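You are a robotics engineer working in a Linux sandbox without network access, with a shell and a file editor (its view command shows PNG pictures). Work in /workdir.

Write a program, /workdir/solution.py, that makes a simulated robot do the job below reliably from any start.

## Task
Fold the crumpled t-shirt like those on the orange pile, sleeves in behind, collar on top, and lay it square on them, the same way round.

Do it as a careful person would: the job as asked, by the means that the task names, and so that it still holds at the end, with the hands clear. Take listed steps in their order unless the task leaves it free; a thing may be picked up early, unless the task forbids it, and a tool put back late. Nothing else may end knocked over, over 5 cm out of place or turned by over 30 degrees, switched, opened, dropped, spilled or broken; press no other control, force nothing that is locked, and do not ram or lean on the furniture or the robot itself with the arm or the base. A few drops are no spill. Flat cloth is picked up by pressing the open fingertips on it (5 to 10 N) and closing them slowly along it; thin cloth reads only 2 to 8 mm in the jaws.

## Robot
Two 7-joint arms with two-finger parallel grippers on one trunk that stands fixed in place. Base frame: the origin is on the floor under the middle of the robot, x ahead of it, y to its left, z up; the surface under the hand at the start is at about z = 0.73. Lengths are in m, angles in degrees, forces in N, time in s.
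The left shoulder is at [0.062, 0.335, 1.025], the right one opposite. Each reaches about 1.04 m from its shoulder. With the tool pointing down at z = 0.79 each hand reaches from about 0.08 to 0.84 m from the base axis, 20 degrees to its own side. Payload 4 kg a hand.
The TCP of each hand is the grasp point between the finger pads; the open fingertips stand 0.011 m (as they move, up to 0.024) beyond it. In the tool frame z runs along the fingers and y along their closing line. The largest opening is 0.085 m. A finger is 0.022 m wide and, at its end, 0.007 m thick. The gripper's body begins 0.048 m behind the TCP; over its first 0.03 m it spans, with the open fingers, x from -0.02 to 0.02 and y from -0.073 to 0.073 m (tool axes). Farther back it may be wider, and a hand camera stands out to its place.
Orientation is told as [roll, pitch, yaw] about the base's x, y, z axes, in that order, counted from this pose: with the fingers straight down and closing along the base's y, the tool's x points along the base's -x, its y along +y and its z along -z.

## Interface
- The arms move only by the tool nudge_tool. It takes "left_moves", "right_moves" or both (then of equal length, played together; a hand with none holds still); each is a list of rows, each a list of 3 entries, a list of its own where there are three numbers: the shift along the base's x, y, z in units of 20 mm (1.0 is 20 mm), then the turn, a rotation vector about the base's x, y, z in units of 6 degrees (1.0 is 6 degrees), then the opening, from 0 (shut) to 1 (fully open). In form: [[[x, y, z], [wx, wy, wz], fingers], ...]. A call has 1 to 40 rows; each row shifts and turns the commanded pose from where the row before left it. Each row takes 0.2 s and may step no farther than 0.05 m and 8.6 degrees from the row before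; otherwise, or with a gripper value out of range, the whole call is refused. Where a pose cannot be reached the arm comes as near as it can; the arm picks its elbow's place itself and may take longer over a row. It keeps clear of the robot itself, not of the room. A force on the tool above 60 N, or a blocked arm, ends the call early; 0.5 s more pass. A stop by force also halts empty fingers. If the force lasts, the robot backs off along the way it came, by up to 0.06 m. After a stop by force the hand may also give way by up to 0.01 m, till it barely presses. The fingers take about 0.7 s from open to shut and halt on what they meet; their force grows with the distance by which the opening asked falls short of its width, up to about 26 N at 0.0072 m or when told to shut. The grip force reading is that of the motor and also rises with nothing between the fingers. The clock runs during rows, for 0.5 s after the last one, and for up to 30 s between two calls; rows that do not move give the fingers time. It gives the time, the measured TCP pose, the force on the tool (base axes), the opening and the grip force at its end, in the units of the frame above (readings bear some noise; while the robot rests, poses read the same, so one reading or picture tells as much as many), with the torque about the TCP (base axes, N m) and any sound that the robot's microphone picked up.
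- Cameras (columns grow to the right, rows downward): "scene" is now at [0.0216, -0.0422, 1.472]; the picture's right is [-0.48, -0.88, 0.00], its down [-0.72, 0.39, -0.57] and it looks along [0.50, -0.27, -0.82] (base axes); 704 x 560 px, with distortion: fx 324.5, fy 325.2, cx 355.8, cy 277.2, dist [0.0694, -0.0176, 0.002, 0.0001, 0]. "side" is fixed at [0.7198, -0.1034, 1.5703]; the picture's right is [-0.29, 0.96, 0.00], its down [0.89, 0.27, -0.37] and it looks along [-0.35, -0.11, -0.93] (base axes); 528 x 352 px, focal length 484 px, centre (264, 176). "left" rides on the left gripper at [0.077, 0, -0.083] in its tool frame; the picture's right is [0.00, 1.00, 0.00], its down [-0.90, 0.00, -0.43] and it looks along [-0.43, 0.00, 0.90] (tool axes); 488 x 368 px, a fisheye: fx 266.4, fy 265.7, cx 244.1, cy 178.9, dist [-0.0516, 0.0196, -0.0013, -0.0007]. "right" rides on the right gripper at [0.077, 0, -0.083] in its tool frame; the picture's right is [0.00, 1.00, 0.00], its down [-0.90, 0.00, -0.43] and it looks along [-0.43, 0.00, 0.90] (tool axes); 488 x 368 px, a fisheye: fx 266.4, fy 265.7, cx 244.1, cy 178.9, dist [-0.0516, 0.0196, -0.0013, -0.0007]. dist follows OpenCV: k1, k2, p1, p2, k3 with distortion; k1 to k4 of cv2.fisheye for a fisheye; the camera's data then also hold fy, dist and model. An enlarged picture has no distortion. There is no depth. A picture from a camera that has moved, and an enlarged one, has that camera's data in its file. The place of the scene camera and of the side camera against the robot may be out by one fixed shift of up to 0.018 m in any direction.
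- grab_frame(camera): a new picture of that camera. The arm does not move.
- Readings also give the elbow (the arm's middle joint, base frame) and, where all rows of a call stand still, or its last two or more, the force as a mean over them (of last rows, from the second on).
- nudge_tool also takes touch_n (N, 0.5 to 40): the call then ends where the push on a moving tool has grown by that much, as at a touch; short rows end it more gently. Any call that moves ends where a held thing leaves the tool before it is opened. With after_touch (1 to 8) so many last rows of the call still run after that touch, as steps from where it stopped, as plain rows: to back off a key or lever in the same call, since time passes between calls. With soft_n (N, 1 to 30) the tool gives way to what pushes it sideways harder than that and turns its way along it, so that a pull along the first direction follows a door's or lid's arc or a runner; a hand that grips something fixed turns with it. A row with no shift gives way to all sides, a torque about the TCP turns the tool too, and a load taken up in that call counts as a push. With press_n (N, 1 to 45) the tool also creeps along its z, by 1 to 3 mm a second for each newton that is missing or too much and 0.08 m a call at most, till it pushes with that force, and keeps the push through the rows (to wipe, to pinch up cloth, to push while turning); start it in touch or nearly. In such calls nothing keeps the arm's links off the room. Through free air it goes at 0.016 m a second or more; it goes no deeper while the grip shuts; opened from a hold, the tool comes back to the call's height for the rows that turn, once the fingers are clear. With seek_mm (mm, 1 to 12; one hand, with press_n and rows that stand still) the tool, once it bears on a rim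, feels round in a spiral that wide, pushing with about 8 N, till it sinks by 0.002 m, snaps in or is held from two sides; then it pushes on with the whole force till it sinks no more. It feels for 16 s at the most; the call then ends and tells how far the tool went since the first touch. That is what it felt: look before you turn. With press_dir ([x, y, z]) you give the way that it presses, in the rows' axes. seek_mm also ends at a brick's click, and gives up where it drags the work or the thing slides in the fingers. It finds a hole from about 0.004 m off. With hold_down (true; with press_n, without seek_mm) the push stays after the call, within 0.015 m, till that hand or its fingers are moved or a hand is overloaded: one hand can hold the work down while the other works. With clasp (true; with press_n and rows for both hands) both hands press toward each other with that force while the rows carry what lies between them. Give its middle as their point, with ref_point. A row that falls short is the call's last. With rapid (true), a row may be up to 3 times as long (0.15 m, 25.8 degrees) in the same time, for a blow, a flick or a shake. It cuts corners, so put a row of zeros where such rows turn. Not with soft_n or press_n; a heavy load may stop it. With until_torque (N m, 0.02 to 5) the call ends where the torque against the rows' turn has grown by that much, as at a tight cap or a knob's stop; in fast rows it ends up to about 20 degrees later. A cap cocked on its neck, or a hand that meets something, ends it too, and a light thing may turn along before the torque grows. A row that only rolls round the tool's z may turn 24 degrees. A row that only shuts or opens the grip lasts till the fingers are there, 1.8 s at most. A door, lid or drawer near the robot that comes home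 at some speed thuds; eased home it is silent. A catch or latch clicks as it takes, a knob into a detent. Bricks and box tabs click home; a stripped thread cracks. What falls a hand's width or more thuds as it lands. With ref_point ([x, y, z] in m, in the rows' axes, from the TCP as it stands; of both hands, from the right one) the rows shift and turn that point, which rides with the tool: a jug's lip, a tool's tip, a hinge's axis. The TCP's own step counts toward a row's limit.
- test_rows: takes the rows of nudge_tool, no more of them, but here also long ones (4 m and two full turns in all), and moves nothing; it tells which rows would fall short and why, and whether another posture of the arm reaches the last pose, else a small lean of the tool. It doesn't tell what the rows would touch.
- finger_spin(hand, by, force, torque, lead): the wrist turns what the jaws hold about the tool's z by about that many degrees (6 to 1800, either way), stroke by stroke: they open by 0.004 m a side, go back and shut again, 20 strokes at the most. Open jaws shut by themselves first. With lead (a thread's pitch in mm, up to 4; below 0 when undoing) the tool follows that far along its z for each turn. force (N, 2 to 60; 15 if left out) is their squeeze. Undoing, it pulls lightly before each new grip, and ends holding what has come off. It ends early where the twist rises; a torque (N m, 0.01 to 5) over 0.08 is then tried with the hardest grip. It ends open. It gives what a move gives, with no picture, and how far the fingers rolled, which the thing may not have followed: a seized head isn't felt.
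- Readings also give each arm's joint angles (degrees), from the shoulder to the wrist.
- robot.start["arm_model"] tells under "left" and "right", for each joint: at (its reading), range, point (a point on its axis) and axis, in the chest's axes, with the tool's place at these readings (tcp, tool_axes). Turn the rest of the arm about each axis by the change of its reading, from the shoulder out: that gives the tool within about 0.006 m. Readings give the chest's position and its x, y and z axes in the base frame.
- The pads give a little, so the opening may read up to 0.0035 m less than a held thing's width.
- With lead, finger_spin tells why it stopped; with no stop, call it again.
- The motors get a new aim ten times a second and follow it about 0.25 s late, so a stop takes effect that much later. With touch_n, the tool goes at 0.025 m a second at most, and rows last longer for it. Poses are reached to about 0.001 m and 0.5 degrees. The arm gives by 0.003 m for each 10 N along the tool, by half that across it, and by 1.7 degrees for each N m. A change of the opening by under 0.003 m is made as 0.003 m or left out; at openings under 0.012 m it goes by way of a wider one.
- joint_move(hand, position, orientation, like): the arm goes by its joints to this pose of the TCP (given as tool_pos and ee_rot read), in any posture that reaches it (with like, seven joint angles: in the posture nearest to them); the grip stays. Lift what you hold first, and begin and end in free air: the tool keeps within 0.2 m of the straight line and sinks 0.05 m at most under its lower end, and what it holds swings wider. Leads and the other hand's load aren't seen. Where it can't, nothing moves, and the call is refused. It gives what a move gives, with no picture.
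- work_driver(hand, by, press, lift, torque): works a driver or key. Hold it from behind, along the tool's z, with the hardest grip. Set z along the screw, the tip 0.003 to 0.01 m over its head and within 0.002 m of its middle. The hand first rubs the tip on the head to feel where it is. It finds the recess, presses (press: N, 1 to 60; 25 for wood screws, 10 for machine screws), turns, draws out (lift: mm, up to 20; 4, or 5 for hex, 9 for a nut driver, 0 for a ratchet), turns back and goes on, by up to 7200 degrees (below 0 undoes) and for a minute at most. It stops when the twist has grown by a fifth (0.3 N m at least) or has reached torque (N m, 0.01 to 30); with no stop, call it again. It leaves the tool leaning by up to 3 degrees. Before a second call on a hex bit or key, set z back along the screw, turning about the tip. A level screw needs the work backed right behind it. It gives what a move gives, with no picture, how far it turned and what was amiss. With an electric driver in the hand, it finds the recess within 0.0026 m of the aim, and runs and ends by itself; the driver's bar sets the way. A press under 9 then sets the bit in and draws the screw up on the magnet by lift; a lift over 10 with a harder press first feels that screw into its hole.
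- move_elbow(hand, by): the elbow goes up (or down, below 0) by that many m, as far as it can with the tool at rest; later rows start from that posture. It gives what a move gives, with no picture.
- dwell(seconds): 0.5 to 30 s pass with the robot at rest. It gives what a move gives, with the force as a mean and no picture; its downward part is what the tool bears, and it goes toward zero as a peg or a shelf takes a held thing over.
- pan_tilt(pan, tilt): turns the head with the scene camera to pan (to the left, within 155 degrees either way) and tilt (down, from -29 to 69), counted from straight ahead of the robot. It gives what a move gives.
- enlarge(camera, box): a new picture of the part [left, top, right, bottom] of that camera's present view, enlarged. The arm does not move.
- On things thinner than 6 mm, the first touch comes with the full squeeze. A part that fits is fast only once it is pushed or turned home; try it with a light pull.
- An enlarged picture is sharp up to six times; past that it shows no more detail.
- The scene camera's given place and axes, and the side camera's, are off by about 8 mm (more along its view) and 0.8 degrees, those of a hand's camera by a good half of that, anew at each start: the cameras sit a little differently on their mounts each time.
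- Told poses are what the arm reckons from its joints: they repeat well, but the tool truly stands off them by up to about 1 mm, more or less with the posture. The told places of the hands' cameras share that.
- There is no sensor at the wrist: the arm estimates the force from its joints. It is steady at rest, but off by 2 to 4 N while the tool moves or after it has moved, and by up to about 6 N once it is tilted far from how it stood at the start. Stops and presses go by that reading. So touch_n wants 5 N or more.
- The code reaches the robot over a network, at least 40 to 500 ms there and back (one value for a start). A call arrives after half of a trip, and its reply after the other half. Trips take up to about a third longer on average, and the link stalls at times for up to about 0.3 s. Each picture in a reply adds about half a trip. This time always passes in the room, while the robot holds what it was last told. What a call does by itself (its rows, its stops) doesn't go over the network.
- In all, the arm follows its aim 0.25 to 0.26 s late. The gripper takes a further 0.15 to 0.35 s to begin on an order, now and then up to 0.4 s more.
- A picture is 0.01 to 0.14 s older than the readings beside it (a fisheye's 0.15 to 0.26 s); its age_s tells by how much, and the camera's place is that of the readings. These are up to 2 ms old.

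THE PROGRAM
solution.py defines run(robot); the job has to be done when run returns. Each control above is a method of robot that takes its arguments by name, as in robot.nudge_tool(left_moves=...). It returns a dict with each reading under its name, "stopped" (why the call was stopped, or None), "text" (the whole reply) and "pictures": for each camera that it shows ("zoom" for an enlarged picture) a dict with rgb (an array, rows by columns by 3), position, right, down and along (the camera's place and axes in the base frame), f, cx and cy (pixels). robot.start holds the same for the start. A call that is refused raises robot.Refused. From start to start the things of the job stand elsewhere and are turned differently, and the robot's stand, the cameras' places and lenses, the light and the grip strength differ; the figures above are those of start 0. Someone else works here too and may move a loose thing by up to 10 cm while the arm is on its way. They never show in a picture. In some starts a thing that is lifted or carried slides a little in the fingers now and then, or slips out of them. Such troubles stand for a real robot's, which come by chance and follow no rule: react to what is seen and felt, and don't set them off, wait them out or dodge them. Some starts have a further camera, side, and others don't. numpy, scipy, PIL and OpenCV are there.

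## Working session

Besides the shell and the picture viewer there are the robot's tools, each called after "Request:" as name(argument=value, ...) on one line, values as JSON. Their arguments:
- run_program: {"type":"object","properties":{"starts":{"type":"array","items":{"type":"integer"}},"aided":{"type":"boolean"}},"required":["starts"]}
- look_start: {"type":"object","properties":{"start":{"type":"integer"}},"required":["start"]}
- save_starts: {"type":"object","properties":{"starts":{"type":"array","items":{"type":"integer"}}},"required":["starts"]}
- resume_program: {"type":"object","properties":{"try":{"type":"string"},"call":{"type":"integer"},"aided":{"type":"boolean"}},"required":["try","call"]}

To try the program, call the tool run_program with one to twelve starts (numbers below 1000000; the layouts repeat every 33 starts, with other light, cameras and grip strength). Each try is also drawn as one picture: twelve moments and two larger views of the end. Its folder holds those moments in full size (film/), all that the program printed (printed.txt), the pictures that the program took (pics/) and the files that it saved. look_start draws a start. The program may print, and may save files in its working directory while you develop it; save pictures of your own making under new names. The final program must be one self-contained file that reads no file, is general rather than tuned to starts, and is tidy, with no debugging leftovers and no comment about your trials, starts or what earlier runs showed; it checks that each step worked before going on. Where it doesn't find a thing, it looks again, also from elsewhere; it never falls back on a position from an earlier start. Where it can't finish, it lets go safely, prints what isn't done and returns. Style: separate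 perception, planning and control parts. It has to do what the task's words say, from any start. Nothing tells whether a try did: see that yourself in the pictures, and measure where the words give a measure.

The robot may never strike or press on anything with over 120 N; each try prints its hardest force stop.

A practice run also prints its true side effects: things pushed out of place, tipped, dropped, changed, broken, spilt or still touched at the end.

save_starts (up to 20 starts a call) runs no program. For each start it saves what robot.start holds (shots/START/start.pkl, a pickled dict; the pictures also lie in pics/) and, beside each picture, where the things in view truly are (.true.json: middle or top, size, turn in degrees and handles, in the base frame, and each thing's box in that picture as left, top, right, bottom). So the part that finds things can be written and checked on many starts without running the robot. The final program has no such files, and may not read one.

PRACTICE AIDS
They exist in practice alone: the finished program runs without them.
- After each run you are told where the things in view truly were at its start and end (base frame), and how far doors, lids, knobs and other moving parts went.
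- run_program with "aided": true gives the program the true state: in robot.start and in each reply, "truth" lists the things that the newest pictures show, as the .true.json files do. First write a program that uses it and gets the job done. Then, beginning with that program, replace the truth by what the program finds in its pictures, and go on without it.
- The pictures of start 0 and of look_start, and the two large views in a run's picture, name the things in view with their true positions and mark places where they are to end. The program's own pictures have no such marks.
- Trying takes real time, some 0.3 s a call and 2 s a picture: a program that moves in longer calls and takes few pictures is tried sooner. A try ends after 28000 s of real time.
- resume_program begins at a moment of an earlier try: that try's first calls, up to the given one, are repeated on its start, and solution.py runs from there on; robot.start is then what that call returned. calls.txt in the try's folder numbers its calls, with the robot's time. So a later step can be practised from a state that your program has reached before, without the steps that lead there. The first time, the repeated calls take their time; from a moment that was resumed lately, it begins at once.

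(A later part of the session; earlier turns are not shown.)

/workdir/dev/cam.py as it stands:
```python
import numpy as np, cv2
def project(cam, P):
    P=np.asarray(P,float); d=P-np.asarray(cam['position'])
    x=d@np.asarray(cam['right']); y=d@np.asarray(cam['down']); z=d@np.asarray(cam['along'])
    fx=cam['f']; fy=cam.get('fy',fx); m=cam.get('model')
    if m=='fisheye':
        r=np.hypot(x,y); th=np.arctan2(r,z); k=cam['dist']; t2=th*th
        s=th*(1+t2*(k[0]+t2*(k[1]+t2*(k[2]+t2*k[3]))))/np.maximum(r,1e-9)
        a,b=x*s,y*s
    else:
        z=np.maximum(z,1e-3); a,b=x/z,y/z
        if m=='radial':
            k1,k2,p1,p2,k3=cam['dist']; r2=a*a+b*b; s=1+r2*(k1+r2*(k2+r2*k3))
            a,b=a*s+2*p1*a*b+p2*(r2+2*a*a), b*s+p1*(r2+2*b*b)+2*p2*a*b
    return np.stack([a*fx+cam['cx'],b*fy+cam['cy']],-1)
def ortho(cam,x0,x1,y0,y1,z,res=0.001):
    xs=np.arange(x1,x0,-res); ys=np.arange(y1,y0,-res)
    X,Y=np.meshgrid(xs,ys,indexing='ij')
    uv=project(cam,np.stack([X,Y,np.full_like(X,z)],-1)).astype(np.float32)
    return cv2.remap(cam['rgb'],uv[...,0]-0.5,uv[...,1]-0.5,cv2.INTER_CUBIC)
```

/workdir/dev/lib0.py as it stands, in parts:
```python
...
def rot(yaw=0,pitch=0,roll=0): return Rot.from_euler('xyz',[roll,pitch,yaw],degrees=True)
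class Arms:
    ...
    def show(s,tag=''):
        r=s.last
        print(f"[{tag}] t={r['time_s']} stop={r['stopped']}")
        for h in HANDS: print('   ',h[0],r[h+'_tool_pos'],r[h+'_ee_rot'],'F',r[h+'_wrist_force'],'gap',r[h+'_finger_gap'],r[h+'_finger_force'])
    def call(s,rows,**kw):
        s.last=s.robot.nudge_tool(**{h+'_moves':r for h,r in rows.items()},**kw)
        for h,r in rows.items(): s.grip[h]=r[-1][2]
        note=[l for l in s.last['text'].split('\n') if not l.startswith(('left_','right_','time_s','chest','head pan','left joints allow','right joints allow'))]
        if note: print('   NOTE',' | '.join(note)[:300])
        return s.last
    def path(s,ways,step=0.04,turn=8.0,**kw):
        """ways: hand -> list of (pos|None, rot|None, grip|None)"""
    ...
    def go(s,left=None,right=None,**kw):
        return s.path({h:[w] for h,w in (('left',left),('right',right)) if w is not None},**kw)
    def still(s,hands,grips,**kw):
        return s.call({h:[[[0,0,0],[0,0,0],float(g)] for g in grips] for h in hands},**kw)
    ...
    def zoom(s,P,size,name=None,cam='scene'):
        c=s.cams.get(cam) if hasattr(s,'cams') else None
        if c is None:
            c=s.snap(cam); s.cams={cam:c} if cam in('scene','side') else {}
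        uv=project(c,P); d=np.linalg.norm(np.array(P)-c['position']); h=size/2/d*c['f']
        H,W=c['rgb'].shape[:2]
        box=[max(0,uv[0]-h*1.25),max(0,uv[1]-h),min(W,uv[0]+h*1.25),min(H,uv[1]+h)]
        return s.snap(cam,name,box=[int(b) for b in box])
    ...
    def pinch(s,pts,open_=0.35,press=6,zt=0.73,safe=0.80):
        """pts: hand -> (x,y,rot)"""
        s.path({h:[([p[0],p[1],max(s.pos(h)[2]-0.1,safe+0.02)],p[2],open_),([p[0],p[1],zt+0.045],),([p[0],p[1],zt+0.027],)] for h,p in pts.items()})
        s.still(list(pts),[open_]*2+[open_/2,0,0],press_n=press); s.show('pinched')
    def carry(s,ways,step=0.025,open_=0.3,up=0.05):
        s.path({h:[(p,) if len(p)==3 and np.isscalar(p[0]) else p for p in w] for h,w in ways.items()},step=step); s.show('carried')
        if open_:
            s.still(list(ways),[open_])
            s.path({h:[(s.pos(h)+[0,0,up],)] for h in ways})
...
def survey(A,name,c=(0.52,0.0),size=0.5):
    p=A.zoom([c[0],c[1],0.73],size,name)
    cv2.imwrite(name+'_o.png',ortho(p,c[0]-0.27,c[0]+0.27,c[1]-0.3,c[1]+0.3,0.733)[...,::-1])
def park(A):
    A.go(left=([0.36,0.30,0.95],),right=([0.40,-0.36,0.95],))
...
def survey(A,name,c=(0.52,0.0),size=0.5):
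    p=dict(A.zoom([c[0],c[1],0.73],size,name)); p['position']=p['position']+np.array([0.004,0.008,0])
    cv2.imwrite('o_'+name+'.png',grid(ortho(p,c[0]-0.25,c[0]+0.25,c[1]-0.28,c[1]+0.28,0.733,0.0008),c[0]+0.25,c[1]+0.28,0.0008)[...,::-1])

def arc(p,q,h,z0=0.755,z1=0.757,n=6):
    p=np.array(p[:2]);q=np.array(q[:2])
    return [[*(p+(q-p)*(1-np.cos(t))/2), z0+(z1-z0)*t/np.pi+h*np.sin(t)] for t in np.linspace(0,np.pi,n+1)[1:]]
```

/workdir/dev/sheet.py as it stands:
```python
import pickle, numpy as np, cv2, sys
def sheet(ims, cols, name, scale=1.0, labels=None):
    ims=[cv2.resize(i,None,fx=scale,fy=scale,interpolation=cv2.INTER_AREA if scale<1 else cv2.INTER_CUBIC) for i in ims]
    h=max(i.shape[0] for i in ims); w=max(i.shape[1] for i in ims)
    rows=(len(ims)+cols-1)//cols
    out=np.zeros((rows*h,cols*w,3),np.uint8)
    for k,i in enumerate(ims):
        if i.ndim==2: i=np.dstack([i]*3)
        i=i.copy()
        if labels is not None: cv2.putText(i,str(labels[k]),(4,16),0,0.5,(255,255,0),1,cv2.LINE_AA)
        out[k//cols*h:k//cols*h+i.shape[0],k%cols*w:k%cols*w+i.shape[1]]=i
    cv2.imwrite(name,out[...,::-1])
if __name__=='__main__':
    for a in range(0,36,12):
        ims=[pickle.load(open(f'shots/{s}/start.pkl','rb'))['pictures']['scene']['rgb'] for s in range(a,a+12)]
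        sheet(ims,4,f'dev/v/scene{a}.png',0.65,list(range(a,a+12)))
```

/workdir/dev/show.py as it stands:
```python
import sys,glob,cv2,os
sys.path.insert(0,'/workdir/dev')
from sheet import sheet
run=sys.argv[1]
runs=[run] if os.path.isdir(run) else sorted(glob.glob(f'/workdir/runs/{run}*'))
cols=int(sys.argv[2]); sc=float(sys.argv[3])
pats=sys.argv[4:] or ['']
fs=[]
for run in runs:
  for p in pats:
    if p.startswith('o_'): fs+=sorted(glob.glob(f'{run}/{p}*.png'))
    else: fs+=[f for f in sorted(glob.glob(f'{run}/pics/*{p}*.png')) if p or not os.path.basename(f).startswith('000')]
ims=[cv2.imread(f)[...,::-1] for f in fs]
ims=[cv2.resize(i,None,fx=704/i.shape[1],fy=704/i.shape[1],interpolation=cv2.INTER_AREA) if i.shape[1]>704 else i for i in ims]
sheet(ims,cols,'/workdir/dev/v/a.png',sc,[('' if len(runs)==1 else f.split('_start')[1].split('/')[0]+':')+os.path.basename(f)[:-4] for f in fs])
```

View /workdir/dev/v/a.png

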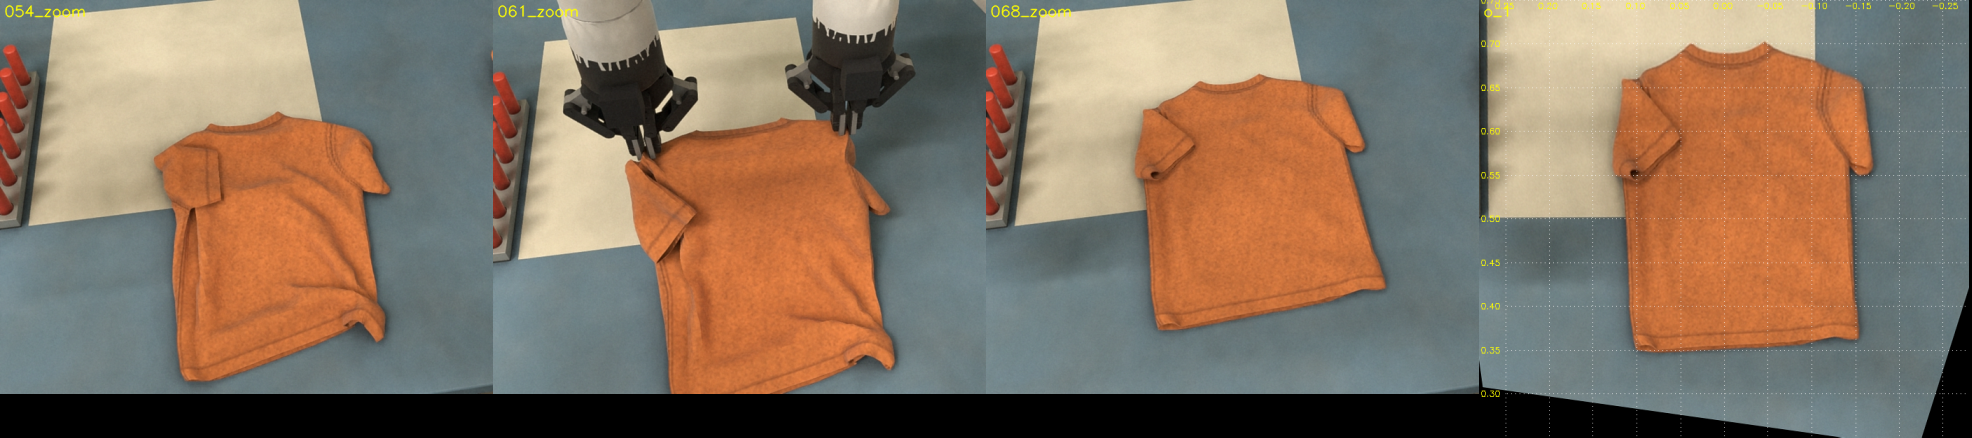

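View /workdir/runs/009_start0/o_1.png

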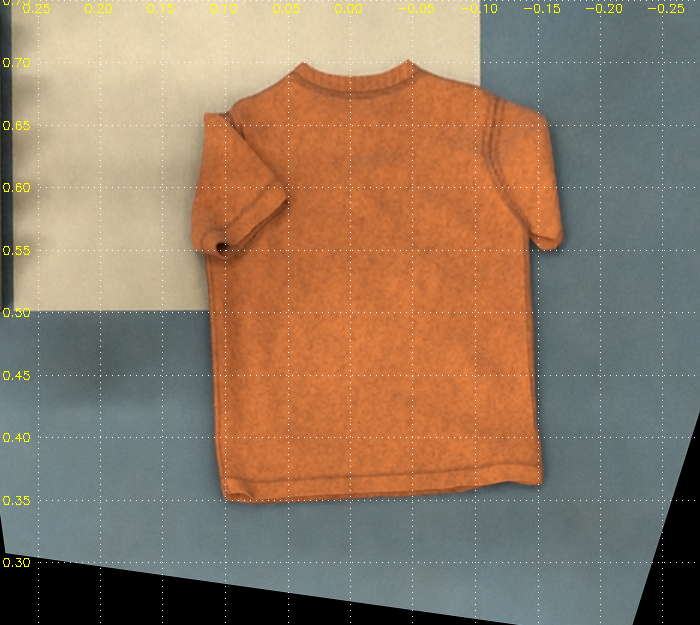

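```bash
cd /workdir && python3 - <<'E'
s=open('dev/lib0.py').read()
s=s.replace("""        s.still(list(pts),[open_]*2+[open_/2,0,0],press_n=press); s.show('pinched')
""","""        t=s.last['time_s']
        s.call({h:[[[0.005*(-1)**k,0,0],[0,0,0],float(g)] for k,g in enumerate([open_]*2+[open_*0.6,open_*0.3,0,0,0,0])] for h in pts},**({'press_n':press} if press else {})); s.show('pinched %.1f'%(s.last['time_s']-t))
""")
open('dev/lib0.py','w').write(s)
E
cat > dev/e1.py <<'E'
def run(robot):
    A=Arms(robot)
    t0=time.time()
    A.pinch({'right':(0.565,-0.160,rot(180))})
    A.carry({'right':[[0.57,-0.16,0.79],[0.59,-0.17,0.81]]},open_=0)
    A.zoom([0.58,-0.15,0.77],0.25)
    A.carry({'right':[[0.60,-0.185,0.78],[0.60,-0.195,0.756]]})
    A.go(right=([0.45,-0.33,0.92],))
    A.pinch({'left':(0.592,0.062,rot(135))},zt=0.733,press=0)
    A.carry({'left':[[0.592,0.07,0.79],[0.595,0.11,0.82]]},open_=0)
    A.zoom([0.58,0.08,0.77],0.25)
    A.carry({'left':[[0.60,0.16,0.80],[0.61,0.19,0.756]]})
    park(A)
    survey(A,'1',(0.5,0))
    print(time.time()-t0)
E
cat dev/lib0.py dev/e1.py > solution.py
```

```text
(no output)
```

Request:
resume_program(try="009_start0", call=50, aided=true)

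```text
start 0: the program ran to its end; ended at 130 s after 18 calls; force stops 0; side effects: none; picture: runs/010_start0/film.png
truly, at the start (base frame, m): crumpled t-shirt middle [0.604, -0.153, 0.75], its own corners (two of the hem, then the upper outer ends) [[0.652, -0.257, 0.732], [0.564, -0.174, 0.731], [0.611, -0.087, 0.731], [0.682, -0.17, 0.737]], the middle of its top edge [0.62, -0.197, 0.742], 27% lying open; folded orange t-shirt middle [0.61, -0.436, 0.78], turned -90.0 degrees; folded orange t-shirt middle [0.615, -0.432, 0.76], turned -89.0 degrees; red peg middle [0.52, 0.287, 0.774], turned -90.0 degrees; red peg middle [0.56, 0.287, 0.774], turned -90.0 degrees; folded orange t-shirt middle [0.608, -0.44, 0.74], turned -91.0 degrees; red peg middle [0.6, 0.287, 0.774], turned -90.0 degrees; red peg middle [0.64, 0.287, 0.774], turned -90.0 degrees; red peg middle [0.68, 0.287, 0.774], turned -90.0 degrees; red peg middle [0.72, 0.287, 0.774], turned -90.0 degrees
truly, at the end (base frame, m): crumpled t-shirt middle [0.582, 0.057, 0.735], its own corners (two of the hem, then the upper outer ends) [[0.434, -0.095, 0.741], [0.395, 0.146, 0.739], [0.628, 0.15, 0.751], [0.686, -0.122, 0.737]], the middle of its top edge [0.731, 0.087, 0.732], 90% lying open; red peg middle [0.52, 0.287, 0.774], turned -90.0 degrees; red peg middle [0.56, 0.287, 0.774], turned -90.0 degrees; folded orange t-shirt middle [0.61, -0.436, 0.78], turned -90.0 degrees; folded orange t-shirt middle [0.615, -0.432, 0.76], turned -89.0 degrees; red peg middle [0.6, 0.287, 0.774], turned -90.0 degrees; folded orange t-shirt middle [0.608, -0.44, 0.74], turned -91.0 degrees; red peg middle [0.64, 0.287, 0.774], turned -90.0 degrees; red peg middle [0.68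, 0.287, 0.774], turned -90.0 degrees; red peg middle [0.72, 0.287, 0.774], turned -90.0 degrees
[pinched 3.2] t=102.6 stop=None
    l [0.3592, 0.3, 0.9502] [-0.1, -0.2, 179.9] F [-0.4, 0.1, 1.6] gap 0.0255 0.0
    r [0.5652, -0.1591, 0.7567] [-0.5, 0.1, -179.6] F [-0.5, 1.1, 5.9] gap 0.0034 26.5
[carried] t=104.9 stop=None
    l [0.3593, 0.2999, 0.9502] [-0.1, -0.2, 179.9] F [-0.3, 0.0, 1.6] gap 0.0255 0.2
    r [0.5885, -0.1709, 0.8077] [-0.4, -0.1, -179.6] F [0.0, 1.1, 1.2] gap 0.003 25.6
   truth [[0.396, -0.195, 0.732], [0.367, 0.051, 0.739], [0.602, 0.03, 0.746], [0.617, -0.184, 0.745]] neck [0.695, -0.033, 0.732] top 0.798 open 0.85 {}
   truth [[0.396, -0.195, 0.732], [0.367, 0.051, 0.739], [0.602, 0.03, 0.746], [0.617, -0.185, 0.744]] neck [0.695, -0.033, 0.732] top 0.798 open 0.85 {}
[carried] t=107.2 stop=None
    l [0.3592, 0.2999, 0.9502] [-0.1, -0.2, 179.9] F [-0.4, 0.0, 1.5] gap 0.0255 0.1
    r [0.6007, -0.194, 0.7575] [-0.6, 0.1, -179.5] F [-1.4, 2.4, 6.3] gap 0.003 25.7
[pinched 3.4] t=119.4 stop=None
    l [0.5927, 0.0618, 0.7604] [0.1, 0.2, 135.0] F [-0.2, -0.7, 2.1] gap 0.003 19.1
    r [0.4515, -0.3303, 0.9199] [-0.1, 0.1, -180.0] F [-1.1, 1.1, 0.7] gap 0.0251 0.1
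[carried] t=121.1 stop=None
    l [0.5944, 0.1094, 0.8196] [0.1, 0.2, 135.0] F [1.4, -0.3, 0.1] gap 0.003 19.2
    r [0.4515, -0.3303, 0.9199] [-0.1, 0.1, -180.0] F [-0.8, 1.0, 0.7] gap 0.0251 0.0
   truth [[0.418, -0.156, 0.737], [0.387, 0.089, 0.739], [0.609, 0.073, 0.805], [0.653, -0.173, 0.734]] neck [0.708, 0.024, 0.732] top 0.808 open 0.84 {}
[carried] t=123.5 stop=None
    l [0.6113, 0.1899, 0.7593] [0.1, 0.4, 135.0] F [-1.9, -2.2, 5.3] gap 0.003 19.7
    r [0.4513, -0.3303, 0.92] [-0.1, 0.1, -180.0] F [-0.8, 0.6, 1.2] gap 0.0251 0.0
   truth [[0.434, -0.095, 0.741], [0.395, 0.146, 0.739], [0.628, 0.15, 0.751], [0.686, -0.122, 0.737]] neck [0.731, 0.087, 0.732] top 0.757 open 0.9 {}
100.54887557029724
```

```bash
cd /workdir; python3 dev/show.py 010 4 0.7 zoom o_; cat runs/010*/calls.txt | tail -19
```

```text
50 96.5 s enlarge
51 99.4 s nudge_tool
52 102.6 s nudge_tool
53 104.9 s nudge_tool
54 105.2 s grab_frame
55 105.5 s enlarge
56 107.2 s nudge_tool
57 109.0 s nudge_tool
58 110.1 s nudge_tool
59 112.9 s nudge_tool
60 116.0 s nudge_tool
61 119.4 s nudge_tool
62 121.1 s nudge_tool
63 121.3 s enlarge
64 123.5 s nudge_tool
65 126.0 s nudge_tool
66 127.1 s nudge_tool
67 129.4 s nudge_tool
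68 129.7 s enlarge
```

View /workdir/dev/v/a.png

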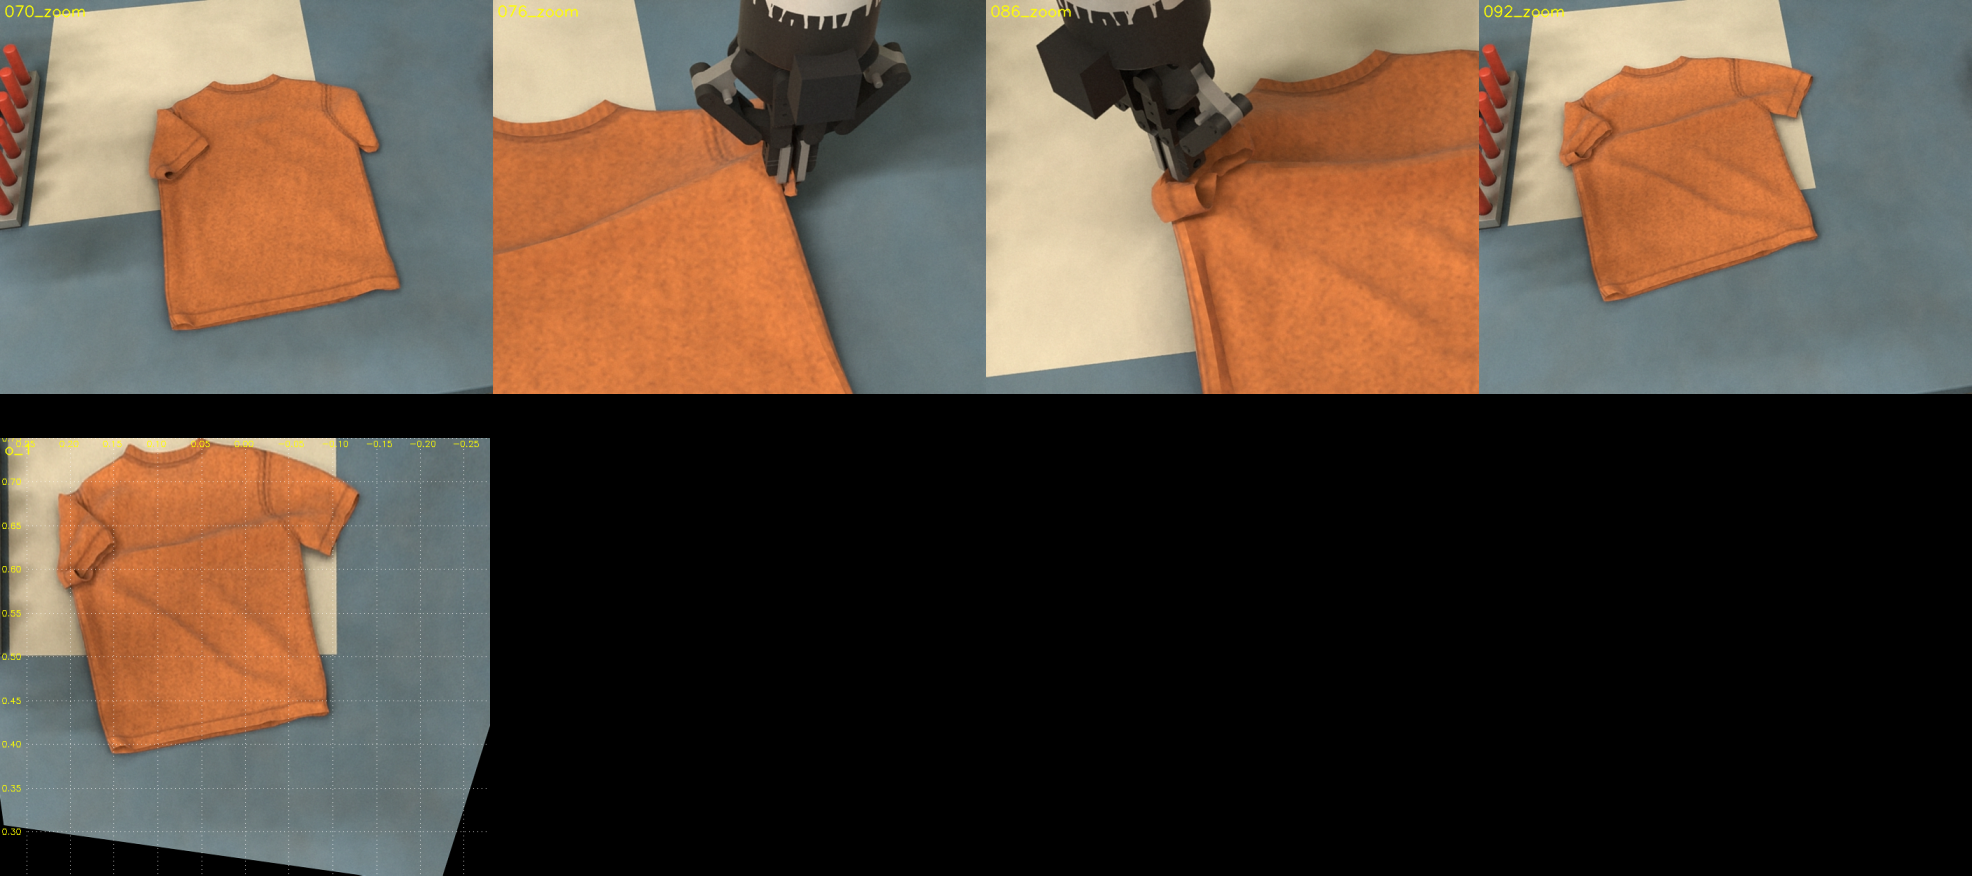

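```bash
cd /workdir && cat > dev/e1.py <<'E'
def run(robot):
    A=Arms(robot)
    t0=time.time()
    O=np.array([0.4125,0.0275]); an=10.6; eu=np.array([np.cos(np.radians(an)),np.sin(np.radians(an))]); ev=np.array([-eu[1],eu[0]])
    W=lambda u,v: O+u*eu+v*ev
    def fold(h,p,q,ht,yaw=180,**k):
        A.pinch({h:(*W(*p),rot(yaw+an))},**k)
        A.carry({h:arc(W(*p),W(*q),ht,z1=0.762)})
    fold('right',(0.215,-0.178),(0.215,0.01),0.075)
    A.go(right=([0.45,-0.25,0.86],)); survey(A,'1',(0.55,0.05))
    fold('right',(0.02,-0.12),(0.02,-0.04),0.03)
    A.go(right=([0.42,-0.30,0.90],)); survey(A,'2',(0.55,0.05))
    fold('left',(0.26,0.125),(0.26,0.035),0.035)
    fold('left',(0.02,0.12),(0.02,0.04),0.03)
    park(A)
    survey(A,'3',(0.55,0.05))
    print(time.time()-t0)
E
sed -i 's/^        for h in HANDS: print(.   .,h\[0\]/        for h in getattr(s,"used",HANDS): print("   ",h[0]/; s/^        for h,r in rows.items(): s.grip\[h\]=r\[-1\]\[2\]/&\n        s.used=list(rows)/' dev/lib0.py
cat dev/lib0.py dev/e1.py > solution.py
```

```text
(no output)
```

Request:
resume_program(try="010_start0", call=68, aided=true)

```text
start 0: the program ran to its end; ended at 194 s after 27 calls; force stops 0; side effects: none; picture: runs/011_start0/film.png
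truly, at the start (base frame, m): crumpled t-shirt middle [0.604, -0.153, 0.75], its own corners (two of the hem, then the upper outer ends) [[0.652, -0.257, 0.732], [0.564, -0.174, 0.731], [0.611, -0.087, 0.731], [0.682, -0.17, 0.737]], the middle of its top edge [0.62, -0.197, 0.742], 27% lying open; folded orange t-shirt middle [0.61, -0.436, 0.78], turned -90.0 degrees; folded orange t-shirt middle [0.615, -0.432, 0.76], turned -89.0 degrees; red peg middle [0.52, 0.287, 0.774], turned -90.0 degrees; red peg middle [0.56, 0.287, 0.774], turned -90.0 degrees; folded orange t-shirt middle [0.608, -0.44, 0.74], turned -91.0 degrees; red peg middle [0.6, 0.287, 0.774], turned -90.0 degrees; red peg middle [0.64, 0.287, 0.774], turned -90.0 degrees; red peg middle [0.68, 0.287, 0.774], turned -90.0 degrees; red peg middle [0.72, 0.287, 0.774], turned -90.0 degrees
truly, at the end (base frame, m): crumpled t-shirt middle [0.574, 0.071, 0.736], its own corners (two of the hem, then the upper outer ends) [[0.402, -0.039, 0.745], [0.417, 0.073, 0.751], [0.634, 0.142, 0.746], [0.629, 0.08, 0.76]], the middle of its top edge [0.733, 0.079, 0.732], 67% lying open; red peg middle [0.52, 0.287, 0.774], turned -90.0 degrees; red peg middle [0.56, 0.287, 0.774], turned -90.0 degrees; folded orange t-shirt middle [0.61, -0.436, 0.78], turned -90.0 degrees; folded orange t-shirt middle [0.615, -0.432, 0.76], turned -89.0 degrees; red peg middle [0.6, 0.287, 0.774], turned -90.0 degrees; folded orange t-shirt middle [0.608, -0.44, 0.74], turned -91.0 degrees; red peg middle [0.64, 0.287, 0.774], turned -90.0 degrees; red peg middle [0.68, 0.287, 0.774], turned -90.0 degrees; red peg middle [0.72, 0.287, 0.774], turned -90.0 degrees
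[pinched 3.4] t=137.3 stop=None
    r [0.6562, -0.1081, 0.7556] [-0.2, 0.0, -169.4] F [-0.7, 1.8, 6.0] gap 0.0023 17.4
[carried] t=140.6 stop=None
    r [0.6204, 0.0756, 0.7594] [-0.2, 0.0, -169.4] F [-0.5, 1.3, 3.2] gap 0.0023 16.7
   truth [[0.414, -0.056, 0.742], [0.4, 0.147, 0.739], [0.638, 0.136, 0.75], [0.638, 0.068, 0.76]] neck [0.739, 0.069, 0.732] top 0.76 open 0.73 {}
   truth [[0.414, -0.056, 0.742], [0.4, 0.147, 0.739], [0.638, 0.136, 0.75], [0.638, 0.068, 0.76]] neck [0.739, 0.069, 0.732] top 0.76 open 0.73 {}
[pinched 3.4] t=153.3 stop=None
    r [0.4547, -0.0875, 0.753] [-0.1, -0.1, -169.4] F [-0.9, 0.3, 6.9] gap 0.0 21.2
[carried] t=155.2 stop=None
    r [0.4387, -0.0077, 0.7607] [0.0, -0.1, -169.3] F [-0.8, 0.8, 1.0] gap 0.0 21.2
   truth [[0.414, -0.057, 0.745], [0.4, 0.147, 0.739], [0.638, 0.136, 0.75], [0.638, 0.068, 0.76]] neck [0.739, 0.069, 0.732] top 0.76 open 0.73 {}
[pinched 7.8] t=172.2 stop=None
    l [0.6462, 0.1967, 0.7576] [0.3, 0.4, -169.4] F [-0.6, -2.4, 6.1] gap 0.0008 6.1
   NOTE stopped in row 4 (left hand): the held thing left the tool; the commanded pose is now the measured one
[carried] t=173.6 stop=stopped in row 4 (left hand): the held thing left the tool; the commanded pose is now the measured one
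    l [0.6518, 0.1545, 0.7887] [0.2, 0.4, -169.4] F [0.0, 0.5, -0.1] gap 0.0 0.1
[pinched 8.2] t=187.1 stop=None
    l [0.4114, 0.1479, 0.756] [0.0, 0.1, -169.5] F [0.6, -0.2, 6.1] gap 0.003 11.3
[carried] t=189.0 stop=None
    l [0.4241, 0.071, 0.7609] [-0.3, 0.0, -169.5] F [-0.3, 0.2, 2.7] gap 0.003 11.2
   truth [[0.402, -0.039, 0.745], [0.417, 0.073, 0.751], [0.634, 0.142, 0.746], [0.629, 0.08, 0.76]] neck [0.733, 0.079, 0.732] top 0.764 open 0.67 {}
132.82352757453918
```

```bash
cd /workdir; python3 dev/show.py 011 3 0.9 o_; cat runs/011*/calls.txt | tail -1
```

```text
95 194.1 s enlarge
```

View /workdir/dev/v/a.png

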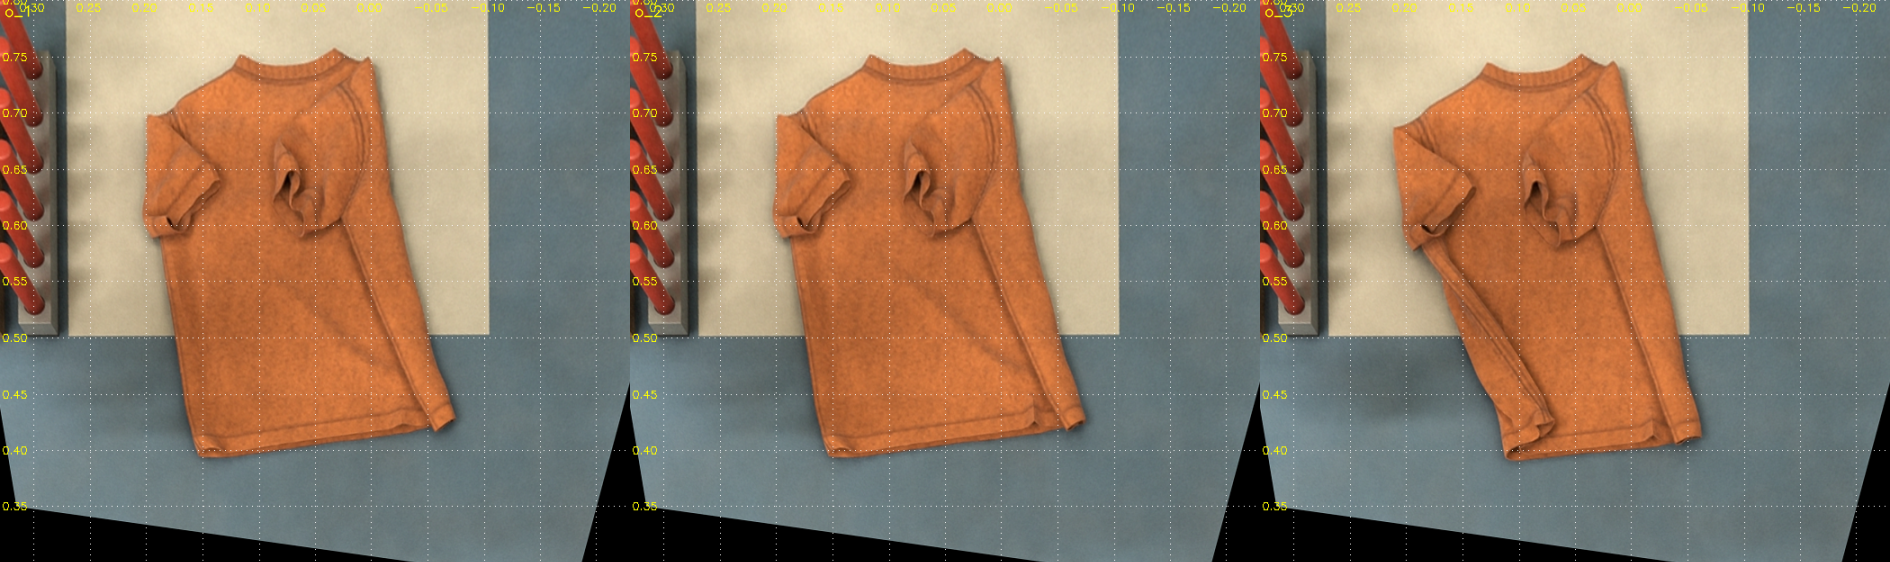

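```bash
cd /workdir
cat > /tmp/a.py <<'E'
import sys; sys.path.insert(0,'dev')
from cam import *
import pickle,json,glob
out={}
for s in list(range(37))+[66]:
    d=pickle.load(open(f'shots/{s}/start.pkl','rb'))
    th=[t for f in glob.glob(f'shots/{s}/pics/*.true.json') for t in json.load(open(f))['things']]
    sh=[t for t in th if 'crumpled' in t['name']][0]['centre']; p=max([t['centre'] for t in th if 'folded' in t['name']],key=lambda c:c[2])
    pts={'shirt':[sh[0],sh[1],.77],'pile':[p[0]+.03,p[1]+.05,.79],'sun':[p[0]-.005,p[1],.79],'mat':[p[0]-.05,p[1]+.62,.73],'table':[p[0]-.2,p[1]+.25,.73],'wood':[p[0]-.06,p[1]+.85,.76],'peg':[p[0]-.09,p[1]+.723,.79]}
    for c in('scene','right','left'):
        cam=d['pictures'][c]
        for k,P in pts.items():
            u,v=project(cam,P).round().astype(int); H,W=cam['rgb'].shape[:2]
            if 3<u<W-3 and 3<v<H-3:
                r=1 if k in('peg','sun') else 3
                col=np.median(cam['rgb'][v-r:v+r+1,u-r:u+r+1].reshape(-1,3),0)+4.
                out.setdefault((c,k),[]).append([np.log(col[0]/col[1]),np.log(col[1]/col[2]),col[0]])
for k,v in sorted(out.items()):
    v=np.array(v); print(k,len(v),*[np.percentile(v[:,i],[0,10,50,90,100]).round(2) for i in range(3)])
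E
python3 /tmp/a.py
```

```text
('left', 'mat') 38 [-0.05 -0.    0.02  0.07  0.11] [-0.03  0.    0.1   0.15  0.19] [ 61.  192.8 243.5 259.  259. ]
('left', 'peg') 38 [0.03 0.68 0.9  0.98 1.04] [0.06 0.16 0.26 0.31 0.34] [ 61. 149. 198. 239. 259.]
('left', 'pile') 38 [0.02 0.39 0.46 0.51 0.55] [0.1  0.32 0.4  0.48 0.51] [ 43.  136.9 169.5 220.1 252. ]
('left', 'shirt') 38 [-0.02  0.05  0.49  0.56  0.59] [0.04 0.12 0.54 0.61 0.63] [ 33.   68.7 183.  236.9 259. ]
('left', 'sun') 32 [0.09 0.14 0.32 0.47 0.52] [0.32 0.39 0.56 0.66 0.75] [140.  157.2 206.5 252.7 259. ]
('left', 'table') 38 [-0.27 -0.21 -0.17 -0.13 -0.11] [-0.17 -0.11 -0.07 -0.03 -0.01] [ 75.   91.1 112.  140.6 173. ]
('left', 'wood') 37 [0.01 0.14 0.22 0.26 0.28] [0.26 0.32 0.38 0.42 0.44] [172.  188.4 224.  256.8 259. ]
('right', 'mat') 15 [-0.02 -0.01  0.    0.04  0.07] [0.   0.03 0.06 0.11 0.18] [210.  218.6 249.  259.  259. ]
('right', 'pile') 38 [0.39 0.46 0.51 0.56 0.59] [0.36 0.46 0.53 0.57 0.58] [145.  152.8 179.5 219.3 239. ]
('right', 'shirt') 38 [0.32 0.45 0.5  0.57 0.59] [0.35 0.46 0.52 0.58 0.65] [130.  164.7 195.  237.3 259. ]
('right', 'sun') 38 [-0.    0.06  0.27  0.47  0.57] [0.36 0.51 0.69 0.79 0.84] [ 99.  175.7 213.  258.3 259. ]
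('right', 'table') 38 [-0.22 -0.2  -0.14 -0.1  -0.08] [-0.13 -0.1  -0.06 -0.02 -0.01] [ 86.  102.4 122.  150.3 165. ]
('scene', 'mat') 38 [-0.03  0.01  0.06  0.1   0.14] [0.04 0.09 0.13 0.17 0.19] [ 15.  154.7 179.  231.3 244. ]
('scene', 'peg') 38 [-0.09  0.22  0.76  0.95  1.03] [-0.03  0.05  0.23  0.39  0.52] [ 32.   85.7 131.  166.  191. ]
('scene', 'pile') 38 [-0.05  0.41  0.51  0.55  0.58] [-0.01  0.32  0.47  0.53  0.59] [ 83.   92.1 124.  171.6 187. ]
('scene', 'shirt') 38 [-0.06  0.5   0.56  0.61  0.63] [-0.01  0.46  0.55  0.61  0.67] [ 86.  100.7 133.5 181.  198. ]
('scene', 'sun') 38 [-0.06  0.11  0.21  0.51  0.58] [-0.01  0.41  0.69  0.82  0.84] [ 85.   98.4 166.5 229.1 258. ]
('scene', 'table') 38 [-0.26 -0.22 -0.18 -0.13  0.06] [-0.16 -0.12 -0.08 -0.03  0.1 ] [ 49.   55.5  73.  103.6 125. ]
('scene', 'wood') 38 [0.16 0.21 0.27 0.33 0.35] [0.32 0.35 0.41 0.44 0.5 ] [117.  130.1 152.5 183.3 208. ]
```

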